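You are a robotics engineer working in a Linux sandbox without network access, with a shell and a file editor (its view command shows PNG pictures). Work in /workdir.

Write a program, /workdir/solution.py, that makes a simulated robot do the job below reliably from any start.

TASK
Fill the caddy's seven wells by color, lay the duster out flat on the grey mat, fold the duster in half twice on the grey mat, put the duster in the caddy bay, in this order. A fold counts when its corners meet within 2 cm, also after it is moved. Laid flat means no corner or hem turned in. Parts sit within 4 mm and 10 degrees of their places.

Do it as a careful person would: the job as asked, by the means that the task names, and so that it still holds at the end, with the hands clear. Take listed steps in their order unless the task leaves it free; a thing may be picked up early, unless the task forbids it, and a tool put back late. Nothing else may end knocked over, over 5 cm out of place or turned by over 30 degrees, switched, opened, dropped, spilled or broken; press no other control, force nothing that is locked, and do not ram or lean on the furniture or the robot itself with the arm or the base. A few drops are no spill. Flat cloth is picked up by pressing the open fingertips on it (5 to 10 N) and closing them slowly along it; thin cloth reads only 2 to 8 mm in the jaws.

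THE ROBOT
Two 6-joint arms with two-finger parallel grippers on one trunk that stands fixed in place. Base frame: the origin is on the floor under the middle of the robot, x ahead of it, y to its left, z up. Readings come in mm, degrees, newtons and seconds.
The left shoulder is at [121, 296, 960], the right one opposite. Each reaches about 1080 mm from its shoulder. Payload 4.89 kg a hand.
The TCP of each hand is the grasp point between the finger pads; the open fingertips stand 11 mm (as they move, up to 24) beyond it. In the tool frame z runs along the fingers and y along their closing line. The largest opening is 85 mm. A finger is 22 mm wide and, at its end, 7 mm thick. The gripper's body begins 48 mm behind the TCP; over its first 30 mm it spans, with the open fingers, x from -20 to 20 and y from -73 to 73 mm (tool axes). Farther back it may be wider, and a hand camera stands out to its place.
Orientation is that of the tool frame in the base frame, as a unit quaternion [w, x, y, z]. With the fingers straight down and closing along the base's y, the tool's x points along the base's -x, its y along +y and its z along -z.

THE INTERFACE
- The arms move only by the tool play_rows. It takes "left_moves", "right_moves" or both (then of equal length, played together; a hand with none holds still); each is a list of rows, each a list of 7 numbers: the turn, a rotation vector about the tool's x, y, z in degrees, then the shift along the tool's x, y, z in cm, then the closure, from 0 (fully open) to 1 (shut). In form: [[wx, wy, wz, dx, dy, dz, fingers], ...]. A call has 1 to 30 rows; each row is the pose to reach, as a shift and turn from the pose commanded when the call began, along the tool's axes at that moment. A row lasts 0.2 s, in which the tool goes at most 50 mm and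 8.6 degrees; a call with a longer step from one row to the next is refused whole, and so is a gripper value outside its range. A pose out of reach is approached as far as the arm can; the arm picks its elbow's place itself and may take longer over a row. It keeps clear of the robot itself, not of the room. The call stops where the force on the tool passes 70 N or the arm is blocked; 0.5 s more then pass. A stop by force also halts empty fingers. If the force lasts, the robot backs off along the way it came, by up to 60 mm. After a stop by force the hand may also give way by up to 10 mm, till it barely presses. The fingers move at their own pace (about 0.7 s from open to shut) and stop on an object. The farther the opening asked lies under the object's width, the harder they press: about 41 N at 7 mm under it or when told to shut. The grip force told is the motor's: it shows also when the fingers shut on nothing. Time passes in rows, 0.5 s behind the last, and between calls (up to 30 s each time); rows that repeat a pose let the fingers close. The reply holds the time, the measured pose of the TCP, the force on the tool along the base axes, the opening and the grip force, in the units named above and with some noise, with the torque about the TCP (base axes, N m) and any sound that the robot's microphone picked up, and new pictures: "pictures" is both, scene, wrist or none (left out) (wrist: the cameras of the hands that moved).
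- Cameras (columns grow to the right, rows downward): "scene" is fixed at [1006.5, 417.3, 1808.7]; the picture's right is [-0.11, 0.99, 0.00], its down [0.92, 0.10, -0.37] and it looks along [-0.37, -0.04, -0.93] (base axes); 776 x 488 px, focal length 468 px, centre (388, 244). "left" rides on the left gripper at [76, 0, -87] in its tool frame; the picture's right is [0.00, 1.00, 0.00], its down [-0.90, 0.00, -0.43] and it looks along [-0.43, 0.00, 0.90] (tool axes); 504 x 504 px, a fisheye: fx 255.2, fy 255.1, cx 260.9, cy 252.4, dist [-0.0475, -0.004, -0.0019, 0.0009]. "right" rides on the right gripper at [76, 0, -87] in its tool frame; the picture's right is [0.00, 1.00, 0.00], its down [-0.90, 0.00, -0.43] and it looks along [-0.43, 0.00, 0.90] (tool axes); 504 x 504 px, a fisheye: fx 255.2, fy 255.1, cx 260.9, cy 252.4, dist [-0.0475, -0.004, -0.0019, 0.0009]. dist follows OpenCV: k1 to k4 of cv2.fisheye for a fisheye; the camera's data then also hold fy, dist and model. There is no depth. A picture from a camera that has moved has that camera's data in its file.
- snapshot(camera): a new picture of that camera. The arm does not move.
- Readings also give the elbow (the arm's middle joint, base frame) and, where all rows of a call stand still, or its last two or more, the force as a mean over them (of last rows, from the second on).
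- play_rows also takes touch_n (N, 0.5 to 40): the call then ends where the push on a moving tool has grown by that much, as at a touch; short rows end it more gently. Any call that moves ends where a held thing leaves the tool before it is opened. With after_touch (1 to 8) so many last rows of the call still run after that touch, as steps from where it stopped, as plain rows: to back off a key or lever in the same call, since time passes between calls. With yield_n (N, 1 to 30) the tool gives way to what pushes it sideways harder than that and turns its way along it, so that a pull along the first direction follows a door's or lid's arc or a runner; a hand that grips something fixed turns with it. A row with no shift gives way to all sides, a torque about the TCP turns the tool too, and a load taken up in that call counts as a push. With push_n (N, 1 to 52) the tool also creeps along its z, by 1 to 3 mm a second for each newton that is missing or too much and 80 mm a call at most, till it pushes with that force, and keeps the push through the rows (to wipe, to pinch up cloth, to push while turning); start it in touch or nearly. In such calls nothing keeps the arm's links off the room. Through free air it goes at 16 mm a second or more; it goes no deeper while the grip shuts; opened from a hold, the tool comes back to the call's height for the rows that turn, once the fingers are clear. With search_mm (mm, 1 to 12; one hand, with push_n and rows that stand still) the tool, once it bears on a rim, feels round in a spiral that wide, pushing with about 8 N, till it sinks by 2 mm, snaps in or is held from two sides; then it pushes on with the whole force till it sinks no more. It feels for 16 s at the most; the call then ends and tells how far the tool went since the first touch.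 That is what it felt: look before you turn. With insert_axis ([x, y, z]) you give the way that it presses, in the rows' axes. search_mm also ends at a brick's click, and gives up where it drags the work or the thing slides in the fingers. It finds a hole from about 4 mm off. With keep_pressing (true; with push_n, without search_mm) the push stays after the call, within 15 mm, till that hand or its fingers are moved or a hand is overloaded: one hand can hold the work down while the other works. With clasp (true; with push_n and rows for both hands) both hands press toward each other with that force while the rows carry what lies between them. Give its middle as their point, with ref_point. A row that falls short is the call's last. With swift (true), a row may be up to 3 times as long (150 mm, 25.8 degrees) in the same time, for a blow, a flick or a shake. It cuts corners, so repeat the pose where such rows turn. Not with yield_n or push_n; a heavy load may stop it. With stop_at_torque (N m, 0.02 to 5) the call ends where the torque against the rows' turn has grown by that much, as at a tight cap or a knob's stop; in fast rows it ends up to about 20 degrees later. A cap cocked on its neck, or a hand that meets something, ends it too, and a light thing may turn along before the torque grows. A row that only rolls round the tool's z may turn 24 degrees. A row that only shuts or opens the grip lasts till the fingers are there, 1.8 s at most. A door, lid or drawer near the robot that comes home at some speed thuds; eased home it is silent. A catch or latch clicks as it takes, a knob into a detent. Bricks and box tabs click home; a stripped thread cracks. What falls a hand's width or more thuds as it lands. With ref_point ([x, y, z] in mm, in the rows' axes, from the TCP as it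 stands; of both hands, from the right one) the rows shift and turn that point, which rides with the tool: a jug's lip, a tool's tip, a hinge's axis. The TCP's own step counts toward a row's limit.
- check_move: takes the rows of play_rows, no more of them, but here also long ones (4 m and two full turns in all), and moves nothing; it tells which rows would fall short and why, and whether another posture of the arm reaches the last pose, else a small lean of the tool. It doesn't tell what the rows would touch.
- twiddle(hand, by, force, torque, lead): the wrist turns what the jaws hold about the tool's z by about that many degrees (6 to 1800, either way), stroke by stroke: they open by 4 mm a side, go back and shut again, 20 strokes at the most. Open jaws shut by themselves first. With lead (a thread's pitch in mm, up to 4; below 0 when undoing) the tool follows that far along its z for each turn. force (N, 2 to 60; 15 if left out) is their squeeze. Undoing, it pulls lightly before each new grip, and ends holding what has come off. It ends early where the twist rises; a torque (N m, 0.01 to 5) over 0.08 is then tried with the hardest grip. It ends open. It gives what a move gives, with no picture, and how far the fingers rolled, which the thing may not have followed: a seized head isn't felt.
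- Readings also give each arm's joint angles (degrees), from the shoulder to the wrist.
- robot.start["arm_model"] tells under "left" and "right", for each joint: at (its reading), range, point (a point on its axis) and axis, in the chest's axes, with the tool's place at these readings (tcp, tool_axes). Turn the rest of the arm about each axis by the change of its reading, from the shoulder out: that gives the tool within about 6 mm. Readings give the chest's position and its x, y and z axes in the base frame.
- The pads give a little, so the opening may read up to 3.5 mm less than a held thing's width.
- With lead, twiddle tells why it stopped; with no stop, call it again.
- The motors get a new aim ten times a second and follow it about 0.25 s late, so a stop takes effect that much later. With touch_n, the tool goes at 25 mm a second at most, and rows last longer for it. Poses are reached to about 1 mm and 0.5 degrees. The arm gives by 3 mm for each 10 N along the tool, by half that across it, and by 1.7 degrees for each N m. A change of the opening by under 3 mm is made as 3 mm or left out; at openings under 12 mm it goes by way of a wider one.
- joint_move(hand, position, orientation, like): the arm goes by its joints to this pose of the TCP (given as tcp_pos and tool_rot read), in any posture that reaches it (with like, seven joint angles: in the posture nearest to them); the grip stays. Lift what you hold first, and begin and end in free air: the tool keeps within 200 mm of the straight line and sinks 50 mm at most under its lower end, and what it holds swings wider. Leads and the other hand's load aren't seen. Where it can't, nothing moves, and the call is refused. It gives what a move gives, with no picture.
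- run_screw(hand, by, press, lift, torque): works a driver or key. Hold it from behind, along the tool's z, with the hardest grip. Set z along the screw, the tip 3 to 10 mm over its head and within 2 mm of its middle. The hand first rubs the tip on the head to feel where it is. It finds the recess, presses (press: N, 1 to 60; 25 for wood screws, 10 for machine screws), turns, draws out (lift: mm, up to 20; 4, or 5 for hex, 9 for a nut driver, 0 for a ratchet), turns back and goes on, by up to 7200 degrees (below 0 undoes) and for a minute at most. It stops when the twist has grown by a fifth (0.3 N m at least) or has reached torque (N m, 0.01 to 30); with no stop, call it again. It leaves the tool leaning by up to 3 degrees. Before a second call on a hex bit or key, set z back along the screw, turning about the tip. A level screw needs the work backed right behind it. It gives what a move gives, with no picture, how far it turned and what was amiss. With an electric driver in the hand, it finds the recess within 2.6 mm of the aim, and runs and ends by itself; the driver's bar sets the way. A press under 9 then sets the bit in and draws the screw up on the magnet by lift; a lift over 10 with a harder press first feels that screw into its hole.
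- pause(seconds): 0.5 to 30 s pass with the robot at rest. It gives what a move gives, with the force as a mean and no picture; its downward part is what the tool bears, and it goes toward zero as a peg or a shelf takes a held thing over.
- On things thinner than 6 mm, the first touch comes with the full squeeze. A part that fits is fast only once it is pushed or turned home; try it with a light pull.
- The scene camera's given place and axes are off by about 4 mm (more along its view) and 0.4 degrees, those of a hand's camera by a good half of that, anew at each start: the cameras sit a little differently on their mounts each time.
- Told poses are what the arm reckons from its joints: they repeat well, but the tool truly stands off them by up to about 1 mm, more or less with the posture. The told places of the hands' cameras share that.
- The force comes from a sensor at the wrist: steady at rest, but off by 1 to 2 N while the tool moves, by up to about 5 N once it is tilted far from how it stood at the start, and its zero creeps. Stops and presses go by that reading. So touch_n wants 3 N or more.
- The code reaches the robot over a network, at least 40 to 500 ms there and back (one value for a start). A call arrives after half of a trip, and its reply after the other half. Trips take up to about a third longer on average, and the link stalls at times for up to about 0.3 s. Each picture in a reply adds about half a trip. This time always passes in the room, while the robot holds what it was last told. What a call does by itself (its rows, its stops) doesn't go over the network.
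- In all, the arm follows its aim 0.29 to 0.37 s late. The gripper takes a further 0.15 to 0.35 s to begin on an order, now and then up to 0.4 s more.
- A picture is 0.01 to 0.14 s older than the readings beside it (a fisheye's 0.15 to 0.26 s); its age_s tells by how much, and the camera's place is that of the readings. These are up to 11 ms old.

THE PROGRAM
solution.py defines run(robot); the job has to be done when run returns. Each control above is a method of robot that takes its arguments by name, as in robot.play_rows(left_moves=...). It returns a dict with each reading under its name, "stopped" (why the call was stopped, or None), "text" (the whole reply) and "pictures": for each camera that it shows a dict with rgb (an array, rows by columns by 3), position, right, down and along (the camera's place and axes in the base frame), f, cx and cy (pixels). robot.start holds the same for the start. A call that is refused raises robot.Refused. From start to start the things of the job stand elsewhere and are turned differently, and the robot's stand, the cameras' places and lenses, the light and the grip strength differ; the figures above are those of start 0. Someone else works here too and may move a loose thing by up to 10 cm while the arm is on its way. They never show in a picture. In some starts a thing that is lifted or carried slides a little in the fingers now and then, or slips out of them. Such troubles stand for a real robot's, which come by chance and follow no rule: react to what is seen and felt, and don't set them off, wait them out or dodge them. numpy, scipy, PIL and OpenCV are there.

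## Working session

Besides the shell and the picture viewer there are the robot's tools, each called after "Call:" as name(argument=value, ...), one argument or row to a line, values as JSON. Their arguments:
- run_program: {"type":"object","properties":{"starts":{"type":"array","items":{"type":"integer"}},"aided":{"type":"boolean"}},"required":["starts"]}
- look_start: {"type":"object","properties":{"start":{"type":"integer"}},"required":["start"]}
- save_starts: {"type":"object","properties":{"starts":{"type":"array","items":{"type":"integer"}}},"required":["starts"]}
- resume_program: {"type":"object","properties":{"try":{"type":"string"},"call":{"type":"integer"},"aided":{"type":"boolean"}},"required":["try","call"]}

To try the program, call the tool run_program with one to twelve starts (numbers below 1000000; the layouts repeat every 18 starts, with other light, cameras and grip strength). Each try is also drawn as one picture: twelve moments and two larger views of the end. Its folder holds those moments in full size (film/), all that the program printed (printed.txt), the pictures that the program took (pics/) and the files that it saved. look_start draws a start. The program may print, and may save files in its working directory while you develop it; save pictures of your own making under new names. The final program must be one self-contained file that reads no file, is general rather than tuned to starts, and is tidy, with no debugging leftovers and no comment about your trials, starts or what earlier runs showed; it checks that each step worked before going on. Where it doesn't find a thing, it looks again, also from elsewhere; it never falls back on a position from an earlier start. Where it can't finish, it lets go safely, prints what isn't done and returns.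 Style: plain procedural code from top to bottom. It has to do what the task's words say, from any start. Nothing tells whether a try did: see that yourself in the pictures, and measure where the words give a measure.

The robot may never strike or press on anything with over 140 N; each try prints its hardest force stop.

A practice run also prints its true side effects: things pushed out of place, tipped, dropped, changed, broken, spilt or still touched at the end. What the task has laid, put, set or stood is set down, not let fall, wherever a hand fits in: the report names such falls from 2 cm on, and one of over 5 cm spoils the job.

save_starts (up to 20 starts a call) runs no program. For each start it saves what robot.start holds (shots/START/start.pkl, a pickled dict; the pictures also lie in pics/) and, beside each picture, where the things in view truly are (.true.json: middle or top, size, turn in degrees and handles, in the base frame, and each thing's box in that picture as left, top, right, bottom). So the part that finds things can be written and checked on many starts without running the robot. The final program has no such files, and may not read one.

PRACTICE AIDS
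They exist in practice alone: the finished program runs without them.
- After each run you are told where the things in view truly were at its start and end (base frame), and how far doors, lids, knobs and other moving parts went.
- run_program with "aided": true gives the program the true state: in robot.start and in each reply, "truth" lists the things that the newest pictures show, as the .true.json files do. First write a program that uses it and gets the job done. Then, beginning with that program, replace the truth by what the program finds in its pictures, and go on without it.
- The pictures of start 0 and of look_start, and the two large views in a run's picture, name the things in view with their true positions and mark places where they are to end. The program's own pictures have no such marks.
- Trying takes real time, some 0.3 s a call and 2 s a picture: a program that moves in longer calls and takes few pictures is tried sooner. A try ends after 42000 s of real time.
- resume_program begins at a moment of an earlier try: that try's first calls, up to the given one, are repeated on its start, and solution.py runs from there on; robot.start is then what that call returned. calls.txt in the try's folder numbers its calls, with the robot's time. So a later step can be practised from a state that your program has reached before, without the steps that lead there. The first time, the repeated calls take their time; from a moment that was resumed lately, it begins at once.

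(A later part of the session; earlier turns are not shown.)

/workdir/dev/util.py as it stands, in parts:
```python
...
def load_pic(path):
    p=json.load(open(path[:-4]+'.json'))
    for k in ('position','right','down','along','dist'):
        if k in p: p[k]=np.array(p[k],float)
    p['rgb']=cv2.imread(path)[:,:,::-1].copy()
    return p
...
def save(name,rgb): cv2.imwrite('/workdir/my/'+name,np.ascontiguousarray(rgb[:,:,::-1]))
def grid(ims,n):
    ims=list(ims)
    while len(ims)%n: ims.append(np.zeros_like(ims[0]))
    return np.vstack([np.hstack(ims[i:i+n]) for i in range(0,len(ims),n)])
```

View /workdir/my/d.png

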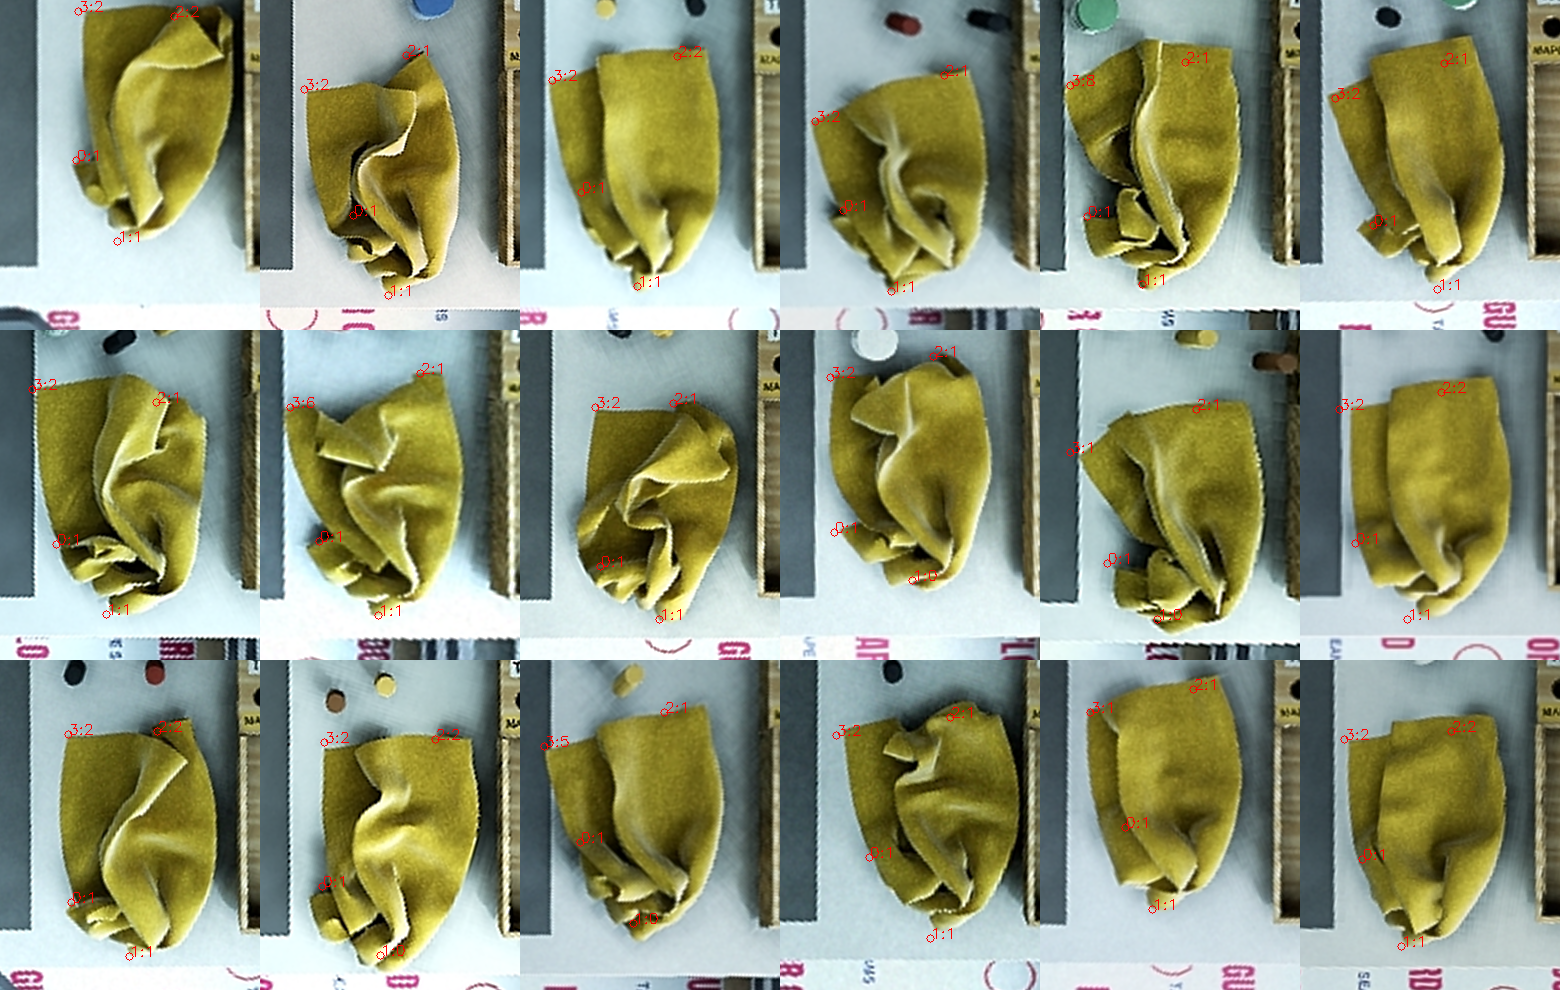

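View /workdir/my/o.png

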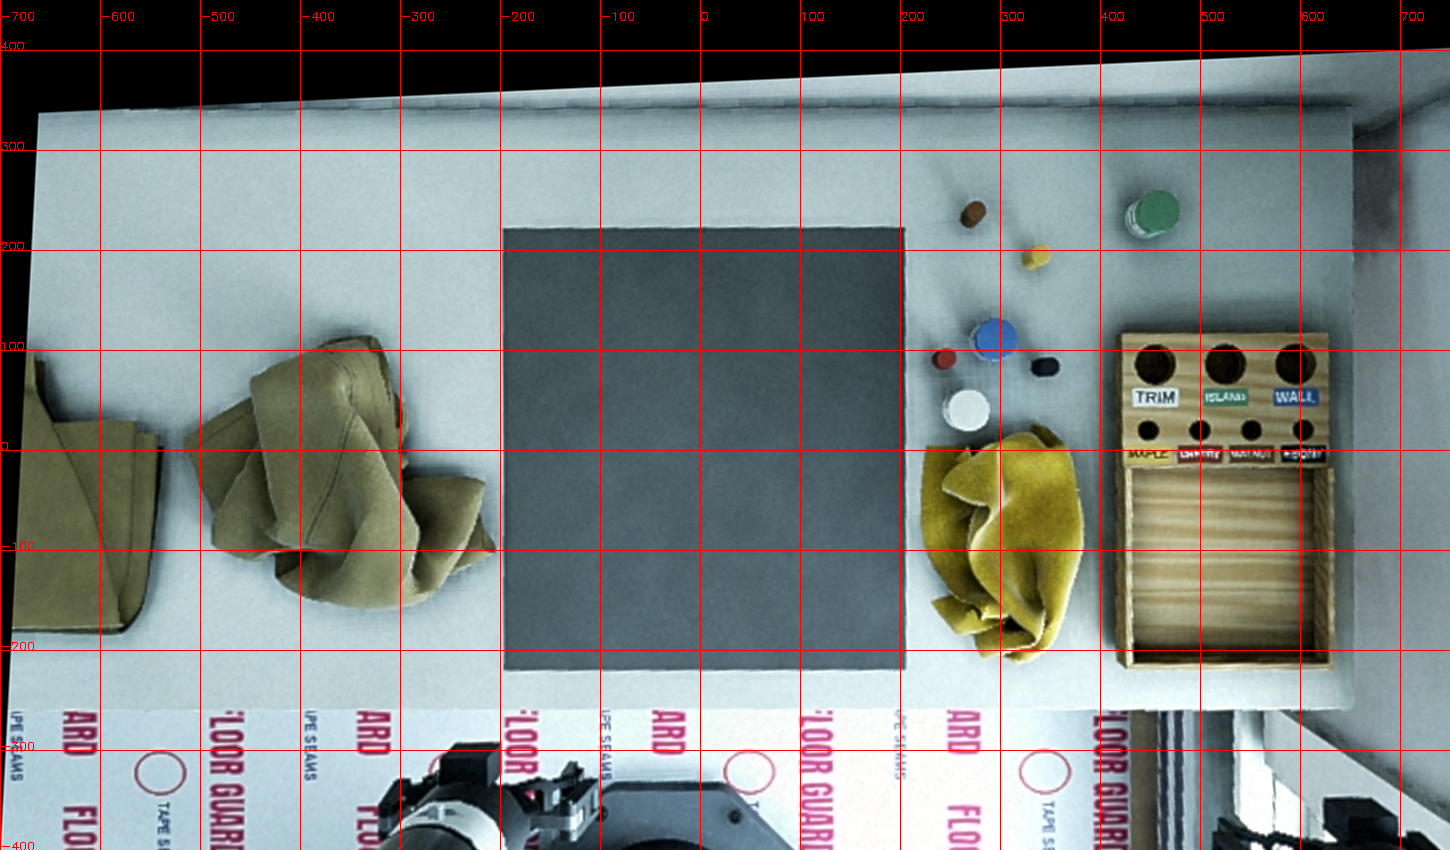

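```bash
cd /workdir/dev && cat > core.py <<'EOF'
import numpy as np
import cv2
from scipy.spatial.transform import Rotation

S = {}
UP = np.array([0.0, 0.0, 1.0])


def unit(v):
    v = np.asarray(v, float)
    return v / (np.linalg.norm(v) + 1e-12)


def at(xy, z):
    return np.array([xy[0], xy[1], z], float)


def heading(deg):
    return np.array([np.cos(np.radians(deg)), np.sin(np.radians(deg))])


def bearing(v):
    return float(np.degrees(np.arctan2(v[1], v[0])))


def wrap(deg):
    return (deg + 180.0) % 360.0 - 180.0


def turn(axis, deg):
    return Rotation.from_rotvec(unit(axis) * np.radians(deg)).as_matrix()


def tool_rot(yaw, tilt=0.0):
    """Fingers down, camera behind them as seen along `yaw`, fingertips swung forward by `tilt`."""
    return turn(UP, yaw) @ turn([0, 1, 0], 180.0 - tilt)


def note(reply):
    S['now'].update({k: v for k, v in reply.items() if k != 'pictures'})
    return reply


def pose(hand):
    w, x, y, z = S['now'][hand + '_tool_rot']
    return np.array(S['now'][hand + '_tcp_pos'], float), Rotation.from_quat([x, y, z, w]).as_matrix()


def width(hand):
    return S['now'][hand + '_grip_width']


def force(hand):
    return np.array(S['now'][hand + '_force'], float)


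def sample(hand, stops, speed):
    """Poses and closures, one for each row, along straight legs through `stops`."""
    p, R = pose(hand)
    g = S['grip'][hand]
    out = []
    for stop in stops:
        q = p if stop[0] is None else np.asarray(stop[0], float)
        Q = R if stop[1] is None else stop[1]
        h = g if len(stop) < 3 or stop[2] is None else stop[2]
        rv = Rotation.from_matrix(R.T @ Q).as_rotvec()
        n = max(1, int(np.ceil(np.linalg.norm(q - p) / (0.2 * speed))), int(np.ceil(np.degrees(np.linalg.norm(rv)) / 8.0)))
        if len(stop) > 3:
            n = max(n, stop[3])
        for t in np.arange(1, n + 1) / n:
            out.append((p + t * (q - p), R @ Rotation.from_rotvec(t * rv).as_matrix(), g + t * (h - g)))
        p, R, g = q, Q, h
    return out


def play(tracks, pictures=None, **options):
    n = max(len(t) for t in tracks.values())
    tracks = {h: t + [t[-1]] * (n - len(t)) for h, t in tracks.items()}
    for first in range(0, n, 30):
        moves = {}
        for hand, track in tracks.items():
            p, R = pose(hand)
            moves[hand + '_moves'] = [
                [*map(float, np.degrees(Rotation.from_matrix(R.T @ Q).as_rotvec())), *map(float, R.T @ (q - p) / 10), float(np.clip(g, 0, 1))]
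                for q, Q, g in track[first:first + 30]]
            S['grip'][hand] = moves[hand + '_moves'][-1][6]
        if pictures and first + 30 >= n:
            moves['pictures'] = pictures
        reply = note(S['robot'].play_rows(**moves, **options))
        if reply['stopped']:
            break
    return reply


def move(hand, *stops, speed=220.0, **options):
    return play({hand: sample(hand, stops, speed)}, **options)


def snap(camera):
    return note(S['robot'].snapshot(camera=camera))['pictures'][camera]


def begin(robot):
    S.update(robot=robot, now=dict(robot.start), grip={h: 0.0 if robot.start[h + '_grip_width'] > 80 else 1.0 for h in ('left', 'right')})
EOF
cat > e1.py <<'EOF'

import time
def run(robot):
    begin(robot)
    T=robot.start['truth']
    print(T)
    m=[x for x in T if x['name']=='grey mat'][0]
    c=np.array(m['top'][:2]); ex=heading(m['yaw']); ey=heading(m['yaw']+90)
    M=lambda x,y,z: at(c+x*ex+y*ey,z)
    def rep(tag,r):
        print(tag,round(time.time()-t0,1),r['text'].replace('\n',' | '),flush=True)
    t0=time.time()
    rep('a',move('left',(M(300,-100,900),tool_rot(-20,0)),pictures='both'))
    rep('b',move('left',(M(460,-10,860),tool_rot(-15,25)),pictures='wrist'))
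    rep('c',move('left',(M(500,70,830),tool_rot(-10,30),0.5),pictures='wrist'))
    rep('d',move('left',(M(300,130,850),tool_rot(0,20),1.0),pictures='wrist'))
    rep('e',move('left',(M(0,0,760),tool_rot(0,0),0.0),pictures='wrist'))
    rep('f',move('left',(M(0,0,720),None),touch_n=5,pictures='wrist'))
    rep('f',move('left',(M(0,0,760),None,1.0,5),(None,None,1.0,3)))
    rep('f',move('left',(M(0,0,720),None),touch_n=5,pictures='wrist'))
    rep('f',move('left',(M(0,0,760),None,0.5,5),(None,None,0.5,3)))
    rep('f',move('left',(M(0,0,720),None),touch_n=5,pictures='wrist'))
    rep('f',move('left',(M(0,0,800),None,0.5,5),(None,None,0.5,3)))
    for g in (0.1,0.2,0.3,0.4,0.5,0.6,0.7,0.8,0.9):
        move('left',(None,None,g),(None,None,g,3)); print(g,width('left'))
EOF
cat core.py e1.py > ../solution.py
```

```text
(no output)
```

Call:
run_program(
  starts=[0],
  aided=true,
)

```text
start 0: the program ran to its end; ended at 43 s after 20 calls; force stops 0; side effects: none; picture: runs/003_start0/film.png
truly, at the start (base frame, mm): paint pot middle [902.0, 544.0, 746.0], turned -174.0 degrees; paint pot middle [1018.0, 430.0, 746.0], turned 88.0 degrees; paint pot middle [834.0, 450.0, 746.0], turned -53.0 degrees; wax stick middle [976.0, 555.0, 745.0], turned -111.0 degrees; wax stick middle [899.0, 426.0, 745.0], turned 79.0 degrees; wax stick middle [957.0, 597.0, 745.0], turned 116.0 degrees; wax stick middle [907.0, 341.0, 745.0], turned 9.0 degrees; duster middle [750.0, 270.0, 736.0], its own corners [[678.0, 295.0, 721.0], [650.0, 208.0, 721.0], [849.0, 327.0, 722.0], [785.0, 398.0, 722.0]], 35% lying open; grey mat top [582.0, 547.0, 722.0], turned -45.0 degrees; caddy bay top [862.0, 108.0, 726.0], turned -45.0 degrees
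truly, at the end (base frame, mm): paint pot middle [902.0, 544.0, 746.0], turned -174.0 degrees; paint pot middle [1018.0, 430.0, 746.0], turned 88.0 degrees; paint pot middle [834.0, 450.0, 746.0], turned -53.0 degrees; wax stick middle [976.0, 555.0, 745.0], turned -111.0 degrees; wax stick middle [899.0, 426.0, 745.0], turned 79.0 degrees; wax stick middle [957.0, 597.0, 745.0], turned 116.0 degrees; wax stick middle [907.0, 341.0, 745.0], turned 9.0 degrees; duster middle [750.0, 270.0, 736.0], its own corners [[678.0, 295.0, 721.0], [650.0, 208.0, 721.0], [849.0, 327.0, 722.0], [785.0, 398.0, 722.0]], 35% lying open; grey mat top [582.0, 547.0, 722.0], turned -45.0 degrees; caddy bay top [862.0, 108.0, 726.0], turned -45.0 degrees; work shorts middle [310.0, 776.0, 746.0], its own corners (two of the hem, then the upper outer ends) [[384.0, 811.0, 721.0], [265.0, 680.0, 721.0], [314.0, 787.0, 741.0], [342.0, 773.0, 748.0]], the middle of its top edge [389.0, 798.0, 744.0], 21% lying open
int angles: [-28.1, 29.2, 0.0, 117.9, 147.1, 90.0, -28.1] | left_elbow: [246.0, 511.0, 1331.0] | right_tcp_pos: [473.6, 29.9, 1013.9] | right_tool_rot: [0.0, 0.0, 1.0, 0.0] | right_force: [-0.9, 0.1, -0.3] | right_mean force: [-1.04, 0.1, -0.1] | right_torque: [0.0, -0.14, 0.0] | right_grip_width: 85.2 | right_finger_force: 0.0 | right_joint angles: [34.8, 16.4, 0.0, 90.1, 106.6, 90.0, 34.8] | right_elbow: [154.8, -346.1, 1368.1] | left joints allow a turn about the tool's z of: [140.0, -200.0] | chest position: [0.1, -0.1, 960.0] | chest axes: [[1.0, 0.0, 0.0], [0.0, 1.0, 0.0], [0.0, 0.0, 1.0]]
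f 20.0 clock: 23.4 | left_tcp_pos: [582.6, 546.7, 743.8] | left_tool_rot: [0.0, 0.001, 1.0, 0.0] | left_force: [0.2, -0.1, 0.9] | left_torque: [0.0, -0.06, 0.0] | left_grip_width: 42.4 | left_finger_force: 0.1 | left_joint angles: [-28.1, 31.3, 0.0, 118.1, 149.4, 90.0, -28.1] | left_elbow: [258.0, 518.0, 1322.9] | right_tcp_pos: [473.6, 29.9, 1013.8] | right_tool_rot: [0.0, 0.0, 1.0, 0.0] | right_force: [-0.8, 0.1, -0.4] | right_torque: [0.0, -0.11, -0.01] | right_grip_width: 85.2 | right_finger_force: 0.0 | right_joint angles: [34.8, 16.5, 0.0, 90.1, 106.6, 90.0, 34.8] | right_elbow: [154.8, -346.1, 1368.1] | left joints allow a turn about the tool's z of: [140.0, -200.0] | chest position: [0.1, -0.1, 960.0] | chest axes: [[1.0, 0.0, 0.0], [0.0, 1.0, 0.0], [0.0, 0.0, 1.0]] | stopped in row 1 (left hand): the force on the tool changed by as much as was asked; the commanded pose now lies on the row's line, as far along as the tool got
f 21.4 clock: 25.7 | left_tcp_pos: [581.9, 547.2, 799.6] | left_tool_rot: [0.0, 0.001, 1.0, 0.0] | left_force: [-0.3, 0.1, 0.0] | left_mean force: [-0.34, 0.04, -0.02] | left_torque: [0.0, -0.05, -0.01] | left_grip_width: 42.4 | left_finger_force: 0.1 | left_joint angles: [-28.2, 24.3, 0.0, 117.0, 141.3, 90.0, -28.2] | left_elbow: [217.0, 496.2, 1346.9] | right_tcp_pos: [473.6, 29.9, 1013.8] | right_tool_rot: [0.0, 0.0, 1.0, 0.0] | right_force: [-0.7, -0.2, -0.5] | right_mean force: [-0.53, -0.14, -0.37] | right_torque: [0.03, -0.12, 0.0] | right_grip_width: 85.2 | right_finger_force: 0.1 | right_joint angles: [34.8, 16.4, 0.0, 90.1, 106.6, 90.0, 34.8] | right_elbow: [154.8, -346.1, 1368.1] | left joints allow a turn about the tool's z of: [140.0, -200.0] | chest position: [0.1, -0.1, 960.0] | chest axes: [[1.0, 0.0, 0.0], [0.0, 1.0, 0.0], [0.0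, 0.0, 1.0]]
0.1 76.4
0.2 68.4
0.3 59.6
0.4 51.6
0.5 42.4
0.6 34.4
0.7 25.6
0.8 16.4
0.9 9.2
```

```bash
cd /workdir; ls -R runs/003_start0; cat runs/003_start0/calls.txt | cut -c1-200; cut -c1-260 runs/003_start0/printed.txt; cd dev; python3 -c "
from util import *
import glob
fs=sorted(glob.glob('/workdir/runs/003_start0/pics/*_left.png'))
print(fs)
save('a.png',grid([load_pic(f)['rgb'] for f in fs[-8:-2]],3))
"
```

```text
runs/003_start0:
calls.txt
film
film.png
pics
printed.txt
solution.py

runs/003_start0/film:
00_0s.png
01_3s.png
02_3s.png
03_10s.png
04_15s.png
05_22s.png
06_22s.png
07_28s.png
08_34s.png
09_39s.png
10_39s.png
11_43s.png

runs/003_start0/pics:
000_left.json
000_left.png
000_right.json
000_right.png
000_scene.json
000_scene.png
001_left.json
001_left.png
001_scene.json
001_scene.png
002_left.json
002_left.png
003_left.json
003_left.png
004_left.json
004_left.png
006_left.json
006_left.png
007_left.json
007_left.png
010_left.json
010_left.png
013_left.json
013_left.png
1 3.4 s play_rows
2 5.2 s play_rows
3 7.4 s play_rows
4 10.0 s play_rows
5 13.2 s play_rows
6 15.4 s play_rows
7 17.7 s play_rows
8 19.3 s play_rows
9 21.7 s play_rows
10 23.4 s play_rows
11 25.7 s play_rows
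12 27.8 s play_rows
13 29.7 s play_rows
14 31.6 s play_rows
15 33.7 s play_rows
16 35.4 s play_rows
17 37.5 s play_rows
18 39.4 s play_rows
19 41.3 s play_rows
20 43.2 s play_rows
[{'name': 'paint pot', 'centre': [902.0, 544.0, 746.0], 'size': [39.0, 39.0, 52.0], 'yaw': -174.0, 'tilt': 0, 'foot_top_z': [720.0, 772.0]}, {'name': 'paint pot', 'centre': [1018.0, 430.0, 746.0], 'size': [39.0, 39.0, 52.0], 'yaw': 88.0, 'tilt': 0, 'foot_top_z
a 2.9 clock: 3.4 | left_tcp_pos: [723.0, 264.6, 900.1] | left_tool_rot: [0.0, 0.172, 0.985, 0.002] | left_force: [0.1, 0.0, 0.4] | left_torque: [0.01, 0.02, 0.0] | left_grip_width: 85.2 | left_finger_force: 0.0 | left_joint angles: [1.9, 31.2, 0.0, 86.4, 117.7
b 4.7 clock: 5.2 | left_tcp_pos: [900.2, 213.8, 861.6] | left_tool_rot: [0.213, 0.128, 0.968, -0.029] | left_force: [0.5, 1.1, 0.4] | left_torque: [-0.18, 0.07, -0.06] | left_grip_width: 85.2 | left_finger_force: 0.0 | left_joint angles: [3.5, 49.3, 0.0, 70.9,
c 6.5 clock: 7.4 | left_tcp_pos: [985.7, 241.6, 829.5] | left_tool_rot: [0.26, 0.085, 0.961, -0.026] | left_force: [0.5, 1.4, 0.3] | left_torque: [-0.2, 0.08, -0.08] | left_grip_width: 42.4 | left_finger_force: 0.0 | left_joint angles: [1.5, 61.2, 0.0, 55.4, 1
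d 8.7 clock: 10.0 | left_tcp_pos: [885.6, 426.7, 850.7] | left_tool_rot: [0.175, -0.002, 0.985, 0.001] | left_force: [0.4, 0.6, 0.1] | left_torque: [-0.1, 0.06, -0.01] | left_grip_width: 0.0 | left_finger_force: 33.1 | left_joint angles: [-10.9, 46.0, 0.0, 76.
e 11.3 clock: 13.2 | left_tcp_pos: [582.8, 548.2, 760.4] | left_tool_rot: [0.0, 0.001, 1.0, 0.001] | left_force: [0.2, -0.2, 0.1] | left_torque: [0.03, 0.03, 0.01] | left_grip_width: 84.8 | left_finger_force: 0.1 | left_joint angles: [-28.1, 29.2, 0.0, 117.7, 
f 13.4 clock: 15.4 | left_tcp_pos: [581.9, 546.8, 732.7] | left_tool_rot: [0.0, 0.001, 1.0, 0.0] | left_force: [0.8, 1.2, 2.0] | left_torque: [-0.11, 0.0, 0.01] | left_grip_width: 85.2 | left_finger_force: 0.4 | left_joint angles: [-28.1, 32.8, 0.0, 118.2, 151
f 14.9 clock: 17.7 | left_tcp_pos: [581.5, 547.7, 759.0] | left_tool_rot: [0.0, 0.001, 1.0, 0.0] | left_force: [0.4, 0.0, -0.1] | left_mean force: [0.32, 0.02, -0.23] | left_torque: [0.0, 0.04, 0.0] | left_grip_width: 0.0 | left_finger_force: 32.4 | left_joint
f 16.7 clock: 19.3 | left_tcp_pos: [581.7, 547.4, 745.5] | left_tool_rot: [0.0, 0.001, 1.0, 0.0] | left_force: [0.1, -0.6, 1.6] | left_torque: [0.02, -0.02, 0.01] | left_grip_width: 0.0 | left_finger_force: 33.2 | left_joint angles: [-28.2, 31.0, 0.0, 118.1, 1
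f 18.2 clock: 21.7 | left_tcp_pos: [582.3, 546.7, 760.1] | left_tool_rot: [0.0, 0.001, 1.0, 0.0] | left_force: [-0.1, 0.1, -0.5] | left_mean force: [0.02, 0.1, -0.27] | left_torque: [-0.01, -0.02, -0.01] | left_grip_width: 42.4 | left_finger_force: 0.0 | left_
f 20.0 clock: 23.4 | left_tcp_pos: [582.6, 546.7, 743.8] | left_tool_rot: [0.0, 0.001, 1.0, 0.0] | left_force: [0.2, -0.1, 0.9] | left_torque: [0.0, -0.06, 0.0] | left_grip_width: 42.4 | left_finger_force: 0.1 | left_joint angles: [-28.1, 31.3, 0.0, 118.1, 149
f 21.4 clock: 25.7 | left_tcp_pos: [581.9, 547.2, 799.6] | left_tool_rot: [0.0, 0.001, 1.0, 0.0] | left_force: [-0.3, 0.1, 0.0] | left_mean force: [-0.34, 0.04, -0.02] | left_torque: [0.0, -0.05, -0.01] | left_grip_width: 42.4 | left_finger_force: 0.1 | left_j
0.1 76.4
0.2 68.4
0.3 59.6
0.4 51.6
0.5 42.4
0.6 34.4
0.7 25.6
0.8 16.4
0.9 9.2
['/workdir/runs/003_start0/pics/000_left.png', '/workdir/runs/003_start0/pics/001_left.png', '/workdir/runs/003_start0/pics/002_left.png', '/workdir/runs/003_start0/pics/003_left.png', '/workdir/runs/003_start0/pics/004_left.png', '/workdir/runs/003_start0/pics/006_left.png', '/workdir/runs/003_start0/pics/007_left.png', '/workdir/runs/003_start0/pics/010_left.png', '/workdir/runs/003_start0/pics/013_left.png']
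```

View /workdir/my/a.png

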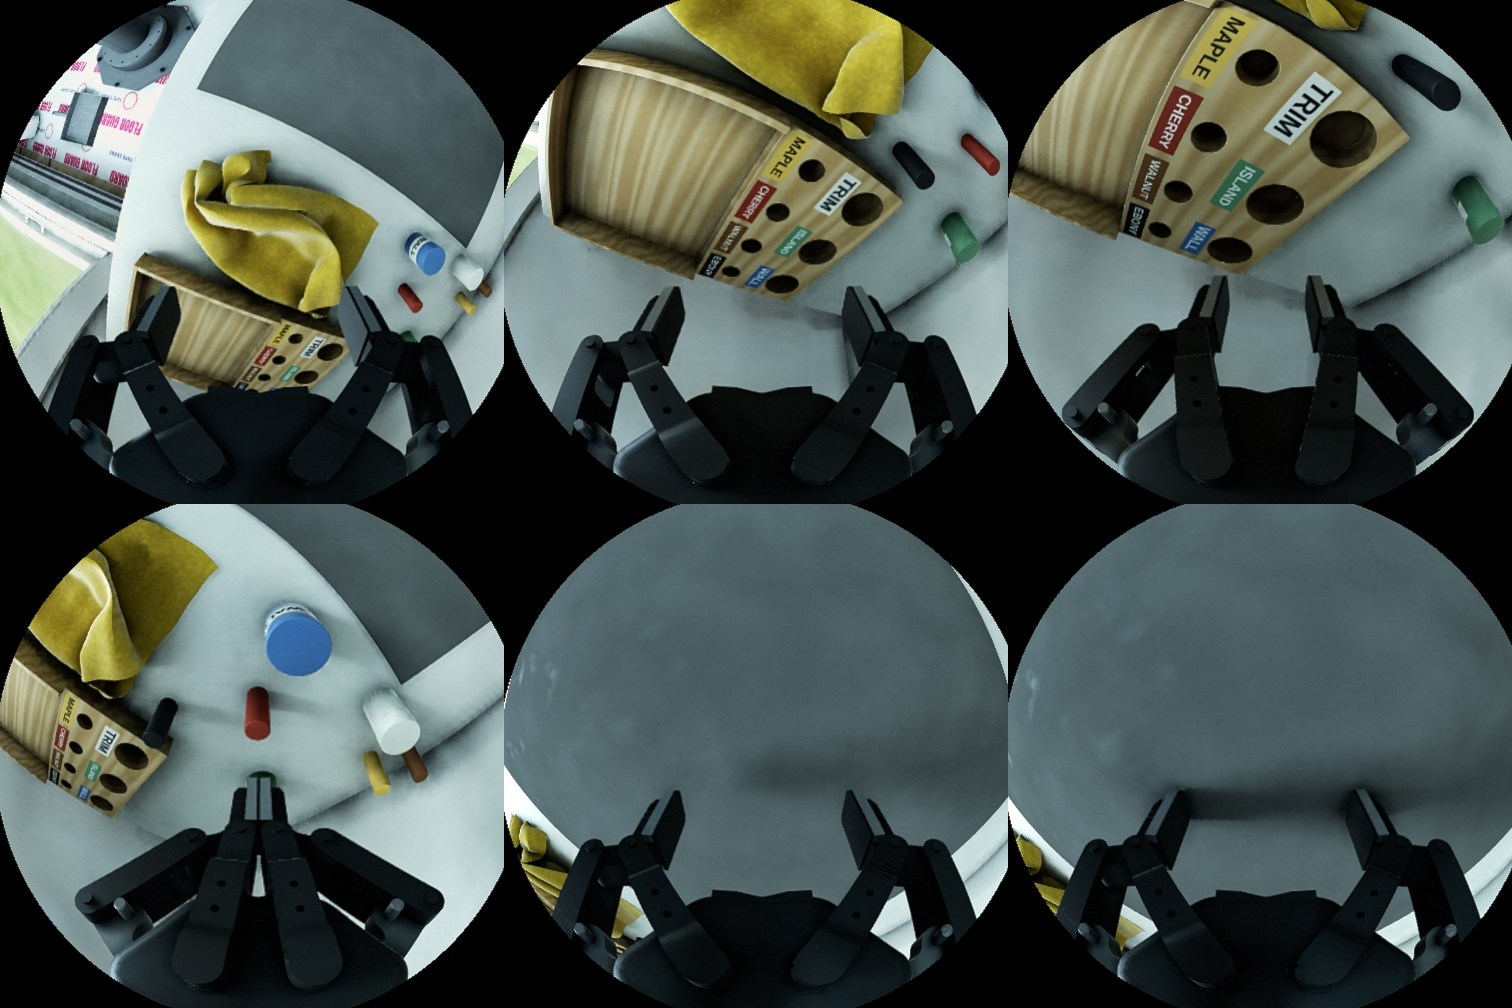

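```bash
cd /workdir/dev && which gcc cc g++ clang; pip list 2>/dev/null | head -30; cat > aid.py <<'EOF'

import time
def setup(robot,tag=None):
    begin(robot)
    global M,MY,toM
    T=robot.start.get('truth') or []
    m=[x for x in T if x['name']=='grey mat']
    if not m:
        T=robot.snapshot(camera='scene')['truth']; m=[x for x in T if x['name']=='grey mat']
    m=m[0]
    c=np.array(m['top'][:2]); ex=heading(m['yaw']); ey=heading(m['yaw']+90); MY=m['yaw']
    M=lambda x,y,z: at(c+x*ex+y*ey,z)
    toM=lambda p: np.array([(np.array(p[:2])-c)@ex,(np.array(p[:2])-c)@ey]+list(p[2:]))
    S['t0']=time.time()
    return T
def duster(r):
    d=[x for x in r['truth'] if x['name']=='duster']
    return d[0] if d else None
def look(tag,cam='scene'):
    r=note(S['robot'].snapshot(camera=cam)); d=duster(r)
    print(tag,'t',r['clock'],'real',round(time.time()-S['t0']),'w',width('left'),width('right'), [toM(c).round().tolist() for c in d['own_corners']] if d else None, {k:v for k,v in d.items() if k not in('own_corners','name','corners','centre')} if d else '',flush=True)
    return d
def closure(w): return float(np.clip((85-w)/85,0,1))
def tipl(w): return float(np.interp(w,[0,20,42,60,85],[23.5,23.3,21.8,18.5,10.7]))
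def pinch(hand,xy,yaw,w=30,z=722,push=7,tilt=0):
    R=tool_rot(yaw,tilt); g=closure(w)
    off=-R[:,2]*tipl(w)+UP*11*abs(np.sin(np.radians(tilt)))
    move(hand,(at(xy,z+50)+off,R,g),(at(xy,z+14)+off,R,g,2))
    r=move(hand,(at(xy,z-6)+off,R,g,4),touch_n=4)
    print('  touch',pose(hand)[0][2]-off[2],force(hand))
    r=move(hand,(None,None,g,2),(None,None,1.0,8),(None,None,1.0,2),push_n=push)
    print('  shut',pose(hand)[0][2]-off[2],force(hand),width(hand),r['stopped'])
EOF
cat > e2.py <<'EOF'

def run(robot):
    setup(robot)
    d=look('start')
    c=toM(d['own_corners'][3])
    h='right'
    move(h,(M(250,-150,950),tool_rot(MY+90)))
    pinch(h,M(c[0]+15,c[1]-15,0),MY+135)
    snap(h)
    p=pose(h)[0]
    move(h,(p+UP*60,None),speed=100,pictures='wrist'); look('up60')
    move(h,(M(200,-100,1000),None),speed=150); look('up')
    move(h,(M(150,-100,1220),None),speed=150); look('up2')
    move('left',(M(-100,-300,1000),tool_rot(MY+35,60)),speed=150); look('side','left')
    move('left',(M(-200,-500,1100),tool_rot(MY+90,0)),speed=150)
    move(h,(M(150,150,1170),tool_rot(MY+100,20)),(M(-150,-150,770),tool_rot(MY+135)),speed=150); look('down')
    move(h,(M(-150,-150,752),None),(None,None,0.6,3),(M(-150,-150,850),None),(M(250,-400,1000),None)); look('done')
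EOF
cat core.py aid.py e2.py > ../solution.py
```

```text
which: no gcc in (/usr/local/sbin:/usr/local/bin:/usr/sbin:/usr/bin:/sbin:/bin)
which: no cc in (/usr/local/sbin:/usr/local/bin:/usr/sbin:/usr/bin:/sbin:/bin)
which: no g++ in (/usr/local/sbin:/usr/local/bin:/usr/sbin:/usr/bin:/sbin:/bin)
which: no clang in (/usr/local/sbin:/usr/local/bin:/usr/sbin:/usr/bin:/sbin:/bin)
```

Call:
run_program(
  starts=[1],
  aided=true,
)

```text
start 1: the program crashed; ended at 0 s after 1 calls; force stops 0; side effects: none; picture: runs/004_start1/film.png
truly, at the start (base frame, mm): paint pot middle [1038.0, -258.0, 746.0], turned 143.0 degrees; paint pot middle [924.0, -332.0, 746.0], turned -59.0 degrees; paint pot middle [851.0, -309.0, 746.0], turned 107.0 degrees; wax stick middle [900.0, -214.0, 745.0], turned -147.0 degrees; wax stick middle [949.0, -224.0, 745.0], turned -159.0 degrees; wax stick middle [1002.0, -322.0, 745.0], turned 23.0 degrees; wax stick middle [954.0, -394.0, 745.0], turned -109.0 degrees; duster middle [661.0, -273.0, 737.0], its own corners [[633.0, -238.0, 721.0], [553.0, -273.0, 721.0], [793.0, -291.0, 721.0], [759.0, -189.0, 722.0]], 32% lying open; grey mat top [798.0, 25.0, 722.0], turned -90.0 degrees; caddy bay top [686.0, -483.0, 726.0], turned -90.0 degrees
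truly, at the end (base frame, mm): paint pot middle [1038.0, -258.0, 746.0], turned 143.0 degrees; paint pot middle [924.0, -332.0, 746.0], turned -59.0 degrees; paint pot middle [851.0, -309.0, 746.0], turned 107.0 degrees; wax stick middle [900.0, -214.0, 745.0], turned -147.0 degrees; wax stick middle [949.0, -224.0, 745.0], turned -159.0 degrees; wax stick middle [1002.0, -322.0, 745.0], turned 23.0 degrees; wax stick middle [954.0, -394.0, 745.0], turned -109.0 degrees; duster middle [661.0, -273.0, 737.0], its own corners [[633.0, -238.0, 721.0], [553.0, -273.0, 721.0], [793.0, -291.0, 721.0], [759.0, -189.0, 722.0]], 32% lying open; grey mat top [798.0, 25.0, 722.0], turned -90.0 degrees; caddy bay top [686.0, -483.0, 726.0], turned -90.0 degrees
Traceback (most recent call last):
  File "solution.py", line 140, in run
    d=look('start')
  File "solution.py", line 125, in look
    print(tag,'t',r['clock'],'real',round(time.time()-S['t0']),'w',width('left'),width('right'), [toM(c).round().tolist() for c in d['own_corners']] if d else None, {k:v for k,v in d.items() if k not in('own_corners','name','corners','centre')} if d else '',flush=True)
                  ~^^^^^^^^^
KeyError: 'clock'
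```

```bash
cd /workdir/dev && sed -i "s/r\['clock'\]/S['now']['clock']/" aid.py; cat core.py aid.py e2.py > ../solution.py
```

```text
(no output)
```

Call:
run_program(
  starts=[1],
  aided=true,
)

```text
start 1: the program ran to its end; ended at 38 s after 20 calls; force stops 0; side effects: none; picture: runs/005_start1/film.png
truly, at the start (base frame, mm): paint pot middle [1038.0, -258.0, 746.0], turned 143.0 degrees; paint pot middle [924.0, -332.0, 746.0], turned -59.0 degrees; paint pot middle [851.0, -309.0, 746.0], turned 107.0 degrees; wax stick middle [900.0, -214.0, 745.0], turned -147.0 degrees; wax stick middle [949.0, -224.0, 745.0], turned -159.0 degrees; wax stick middle [1002.0, -322.0, 745.0], turned 23.0 degrees; wax stick middle [954.0, -394.0, 745.0], turned -109.0 degrees; duster middle [661.0, -273.0, 737.0], its own corners [[633.0, -238.0, 721.0], [553.0, -273.0, 721.0], [793.0, -291.0, 721.0], [759.0, -189.0, 722.0]], 32% lying open; grey mat top [798.0, 25.0, 722.0], turned -90.0 degrees; caddy bay top [686.0, -483.0, 726.0], turned -90.0 degrees
truly, at the end (base frame, mm): paint pot middle [1038.0, -258.0, 746.0], turned 143.0 degrees; paint pot middle [924.0, -332.0, 746.0], turned -59.0 degrees; paint pot middle [851.0, -309.0, 746.0], turned 107.0 degrees; wax stick middle [900.0, -214.0, 745.0], turned -147.0 degrees; wax stick middle [949.0, -224.0, 745.0], turned -159.0 degrees; wax stick middle [1002.0, -322.0, 745.0], turned 23.0 degrees; wax stick middle [954.0, -394.0, 745.0], turned -109.0 degrees; duster middle [663.0, -273.0, 736.0], its own corners [[629.0, -238.0, 721.0], [553.0, -273.0, 721.0], [793.0, -291.0, 721.0], [766.0, -183.0, 722.0]], 33% lying open; grey mat top [798.0, 25.0, 722.0], turned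 -90.0 degrees; caddy bay top [686.0, -483.0, 726.0], turned -90.0 degrees
start t 0.0 real 1 w 85.2 85.2 [[263.0, -165.0, 721.0], [298.0, -245.0, 721.0], [316.0, -5.0, 721.0], [214.0, -39.0, 722.0]] {'top_z': 779.0, 'lies_open': 0.32}
  touch 722.4818181818182 [-0.1 -0.5  0.6]
  shut 722.6818181818181 [ 0.7 -0.5  6.5] 0.0 None
up60 t 13.7 real 28 w 85.2 0.0 [[263.0, -169.0, 721.0], [298.0, -245.0, 721.0], [316.0, -5.0, 721.0], [208.0, -32.0, 722.0]] {'top_z': 774.0, 'lies_open': 0.33}
up t 16.3 real 31 w 85.2 0.0 [[263.0, -169.0, 721.0], [298.0, -245.0, 721.0], [316.0, -5.0, 721.0], [208.0, -32.0, 722.0]] {'top_z': 774.0, 'lies_open': 0.33}
up2 t 18.9 real 33 w 85.2 0.0 [[263.0, -169.0, 721.0], [298.0, -245.0, 721.0], [316.0, -5.0, 721.0], [208.0, -32.0, 722.0]] {'top_z': 774.0, 'lies_open': 0.33}
side t 21.9 real 37 w 85.2 0.0 [[263.0, -169.0, 721.0], [298.0, -245.0, 721.0], [316.0, -5.0, 721.0], [208.0, -32.0, 722.0]] {'top_z': 774.0, 'lies_open': 0.33}
down t 28.0 real 43 w 85.2 0.0 [[263.0, -169.0, 721.0], [298.0, -245.0, 721.0], [316.0, -5.0, 721.0], [208.0, -32.0, 722.0]] {'top_z': 774.0, 'lies_open': 0.33}
done t 37.3 real 49 w 85.2 34.0 [[263.0, -169.0, 721.0], [298.0, -245.0, 721.0], [316.0, -5.0, 721.0], [208.0, -32.0, 722.0]] {'top_z': 774.0, 'lies_open': 0.33}
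```

```bash
cd /workdir/dev; ls ../runs/005_start1/pics | grep png; python3 -c "
from util import *
import glob
fs=sorted(glob.glob('/workdir/runs/005_start1/pics/*_right.png'))
print(fs)
save('a.png',grid([load_pic(f)['rgb'] for f in fs[1:]],4))
"
```

```text
000_left.png
000_right.png
000_scene.png
001_scene.png
008_right.png
009_right.png
010_scene.png
012_scene.png
014_scene.png
016_left.png
020_scene.png
024_scene.png
['/workdir/runs/005_start1/pics/000_right.png', '/workdir/runs/005_start1/pics/008_right.png', '/workdir/runs/005_start1/pics/009_right.png']
```

View /workdir/my/a.png

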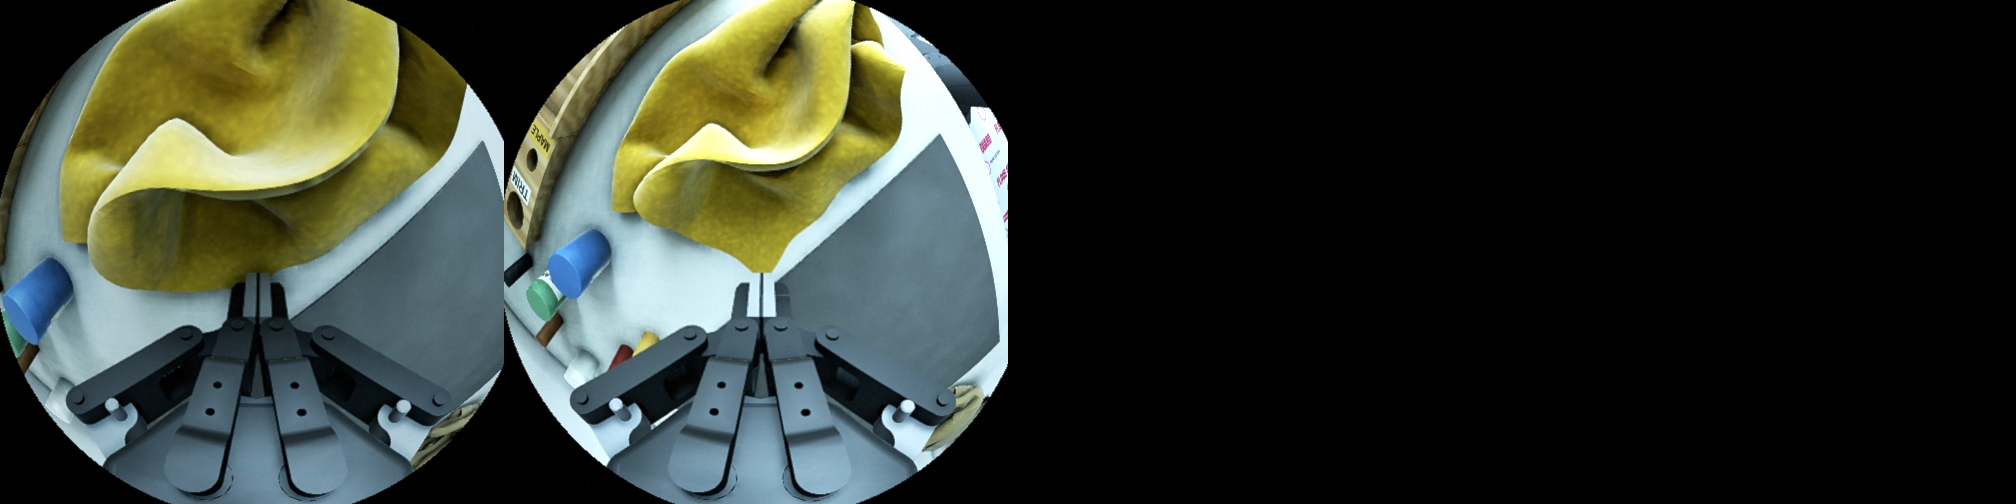

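```bash
cd /workdir/dev && cat > e2.py <<'EOF'

def run(robot):
    setup(robot)
    d=look('start')
    h='right'
    move(h,(M(250,-150,950),tool_rot(MY+90)))
    for (dx,dy,yaw,w,push) in [(25,-25,135,50,7),(25,-25,135,40,10),(15,-15,45,50,7),(20,-25,90,60,7),(20,-25,90,40,7),(12,-20,90,40,7),(25,-25,135,30,7)]:
        c=toM(d['own_corners'][3])
        print(dx,dy,yaw,w,push)
        pinch(h,M(c[0]+dx,c[1]+dy,0),MY+yaw,w=w,push=push,z=720)
        p=pose(h)[0]
        move(h,(p+UP*40,None),speed=100); look('up',h)
        move(h,(p+UP*3,None),(None,None,0.4,4),(p+UP*60,None),speed=100); d=look('dn',h)
EOF
cat core.py aid.py e2.py > ../solution.py
```

```text
(no output)
```

Call:
run_program(
  starts=[1],
  aided=true,
)

```text
start 1: the program ran to its end; ended at 109 s after 51 calls; force stops 0; side effects: none; picture: runs/006_start1/film.png
truly, at the start (base frame, mm): paint pot middle [1038.0, -258.0, 746.0], turned 143.0 degrees; paint pot middle [924.0, -332.0, 746.0], turned -59.0 degrees; paint pot middle [851.0, -309.0, 746.0], turned 107.0 degrees; wax stick middle [900.0, -214.0, 745.0], turned -147.0 degrees; wax stick middle [949.0, -224.0, 745.0], turned -159.0 degrees; wax stick middle [1002.0, -322.0, 745.0], turned 23.0 degrees; wax stick middle [954.0, -394.0, 745.0], turned -109.0 degrees; duster middle [661.0, -273.0, 737.0], its own corners [[633.0, -238.0, 721.0], [553.0, -273.0, 721.0], [793.0, -291.0, 721.0], [759.0, -189.0, 722.0]], 32% lying open; grey mat top [798.0, 25.0, 722.0], turned -90.0 degrees; caddy bay top [686.0, -483.0, 726.0], turned -90.0 degrees
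truly, at the end (base frame, mm): paint pot middle [1038.0, -258.0, 746.0], turned 143.0 degrees; paint pot middle [924.0, -332.0, 746.0], turned -59.0 degrees; paint pot middle [851.0, -309.0, 746.0], turned 107.0 degrees; wax stick middle [900.0, -214.0, 745.0], turned -147.0 degrees; wax stick middle [949.0, -224.0, 745.0], turned -159.0 degrees; wax stick middle [1002.0, -322.0, 745.0], turned 23.0 degrees; wax stick middle [954.0, -394.0, 745.0], turned -109.0 degrees; duster middle [671.0, -264.0, 734.0], its own corners [[620.0, -223.0, 721.0], [553.0, -273.0, 721.0], [793.0, -293.0, 721.0], [764.0, -162.0, 740.0]], 38% lying open; grey mat top [798.0, 25.0, 722.0], turned -90.0 degrees; caddy bay top [686.0, -483.0, 726.0], turned -90.0 degrees; touch-up caddy middle [748.0, -483.0, 738.0], turned -90.0 degrees
.6]
  shut 723.3636363636363 [-0.9  0.4 10.1] 1.9 None
up t 27.6 real 65 w 85.2 1.9 [[263.0, -175.0, 721.0], [298.0, -245.0, 721.0], [316.0, -5.0, 721.0], [220.0, -33.0, 770.0]] {'top_z': 772.0, 'lies_open': 0.31}
dn t 31.5 real 72 w 85.2 50.9 [[263.0, -175.0, 721.0], [298.0, -245.0, 721.0], [318.0, -5.0, 721.0], [211.0, -20.0, 724.0]] {'top_z': 771.0, 'lies_open': 0.33}
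15 -15 45 50 7
  touch 722.5666666666666 [ 0.  -0.7 -0.6]
  shut 724.7666666666667 [-1.3 -2.3  7.2] 1.6 None
up t 45.3 real 104 w 85.2 1.6 [[262.0, -175.0, 721.0], [298.0, -245.0, 721.0], [318.0, -5.0, 721.0], [226.0, -35.0, 784.0]] {'top_z': 784.0, 'lies_open': 0.36}
dn t 49.1 real 112 w 85.2 51.6 [[262.0, -175.0, 721.0], [298.0, -245.0, 721.0], [318.0, -5.0, 721.0], [206.0, -11.0, 722.0]] {'top_z': 771.0, 'lies_open': 0.37}
20 -25 90 60 7
  touch 722.7 [ 1.1 -1.  -0.1]
  shut 726.7 [ 1.1 -2.8  6.4] 1.9 None
up t 59.5 real 136 w 85.2 1.9 [[262.0, -176.0, 721.0], [298.0, -245.0, 721.0], [318.0, -5.0, 721.0], [226.0, -25.0, 780.0]] {'top_z': 790.0, 'lies_open': 0.34}
dn t 63.4 real 144 w 85.2 51.1 [[262.0, -175.0, 721.0], [298.0, -245.0, 721.0], [318.0, -5.0, 721.0], [207.0, -20.0, 738.0]] {'top_z': 769.0, 'lies_open': 0.36}
20 -25 90 40 7
  touch 721.7636363636364 [ 0.6 -0.4  0.6]
  shut 723.5636363636363 [-0.4 -2.2  6.5] 1.9 None
up t 78.8 real 189 w 85.2 1.9 [[248.0, -177.0, 721.0], [299.0, -244.0, 721.0], [318.0, -5.0, 721.0], [226.0, -16.0, 776.0]] {'top_z': 789.0, 'lies_open': 0.34}
dn t 83.0 real 198 w 85.2 51.1 [[248.0, -177.0, 721.0], [299.0, -245.0, 721.0], [318.0, -5.0, 721.0], [200.0, -15.0, 734.0]] {'top_z': 767.0, 'lies_open': 0.37}
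12 -20 90 40 7
  touch 722.7636363636364 [-0.5 -0.8  0.1]
  shut 723.4636363636364 [-0.1 -0.1  7.1] 1.9 None
up t 91.4 real 218 w 85.2 1.9 [[248.0, -177.0, 721.0], [299.0, -245.0, 721.0], [318.0, -5.0, 721.0], [211.0, -19.0, 768.0]] {'top_z': 788.0, 'lies_open': 0.37}
dn t 95.0 real 226 w 85.2 50.9 [[248.0, -177.0, 721.0], [299.0, -245.0, 721.0], [318.0, -5.0, 721.0], [192.0, -20.0, 730.0]] {'top_z': 766.0, 'lies_open': 0.38}
25 -25 135 30 7
  touch 723.7818181818182 [ 1. -1.  1.]
  shut 723.1818181818181 [-0.9 -0.3  6.9] 1.9 None
up t 104.9 real 252 w 85.2 1.9 [[248.0, -178.0, 721.0], [298.0, -244.0, 721.0], [318.0, -5.0, 721.0], [186.0, -36.0, 759.0]] {'top_z': 772.0, 'lies_open': 0.36}
dn t 108.7 real 260 w 85.2 51.1 [[248.0, -178.0, 721.0], [298.0, -245.0, 721.0], [318.0, -5.0, 721.0], [187.0, -34.0, 740.0]] {'top_z': 767.0, 'lies_open': 0.38}
```

```bash
cd /workdir/dev; head -8 ../runs/006_start1/printed.txt | cut -c1-200; python3 -c "
from util import *
import glob
fs=sorted(glob.glob('/workdir/runs/006_start1/pics/*_right.png'))
save('a.png',grid([load_pic(f)['rgb'][20:350,80:440] for f in fs[1:]],4))
"
```

```text
start t 0.0 real 1 w 85.2 85.2 [[263.0, -165.0, 721.0], [298.0, -245.0, 721.0], [316.0, -5.0, 721.0], [214.0, -39.0, 722.0]] {'top_z': 779.0, 'lies_open': 0.32}
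25 -25 135 50 7
  touch 721.9666666666666 [ 0.  -0.2  1.3]
  shut 724.9666666666666 [-0.5  0.3  8.9] 1.9 None
up t 12.8 real 29 w 85.2 1.9 [[263.0, -175.0, 721.0], [298.0, -245.0, 721.0], [316.0, -5.0, 721.0], [223.0, -38.0, 765.0]] {'top_z': 773.0, 'lies_open': 0.31}
dn t 16.6 real 38 w 85.2 50.9 [[263.0, -175.0, 721.0], [298.0, -245.0, 721.0], [316.0, -5.0, 721.0], [209.0, -31.0, 728.0]] {'top_z': 771.0, 'lies_open': 0.33}
25 -25 135 40 10
  touch 722.2636363636364 [0.4 0.  0.6]
```

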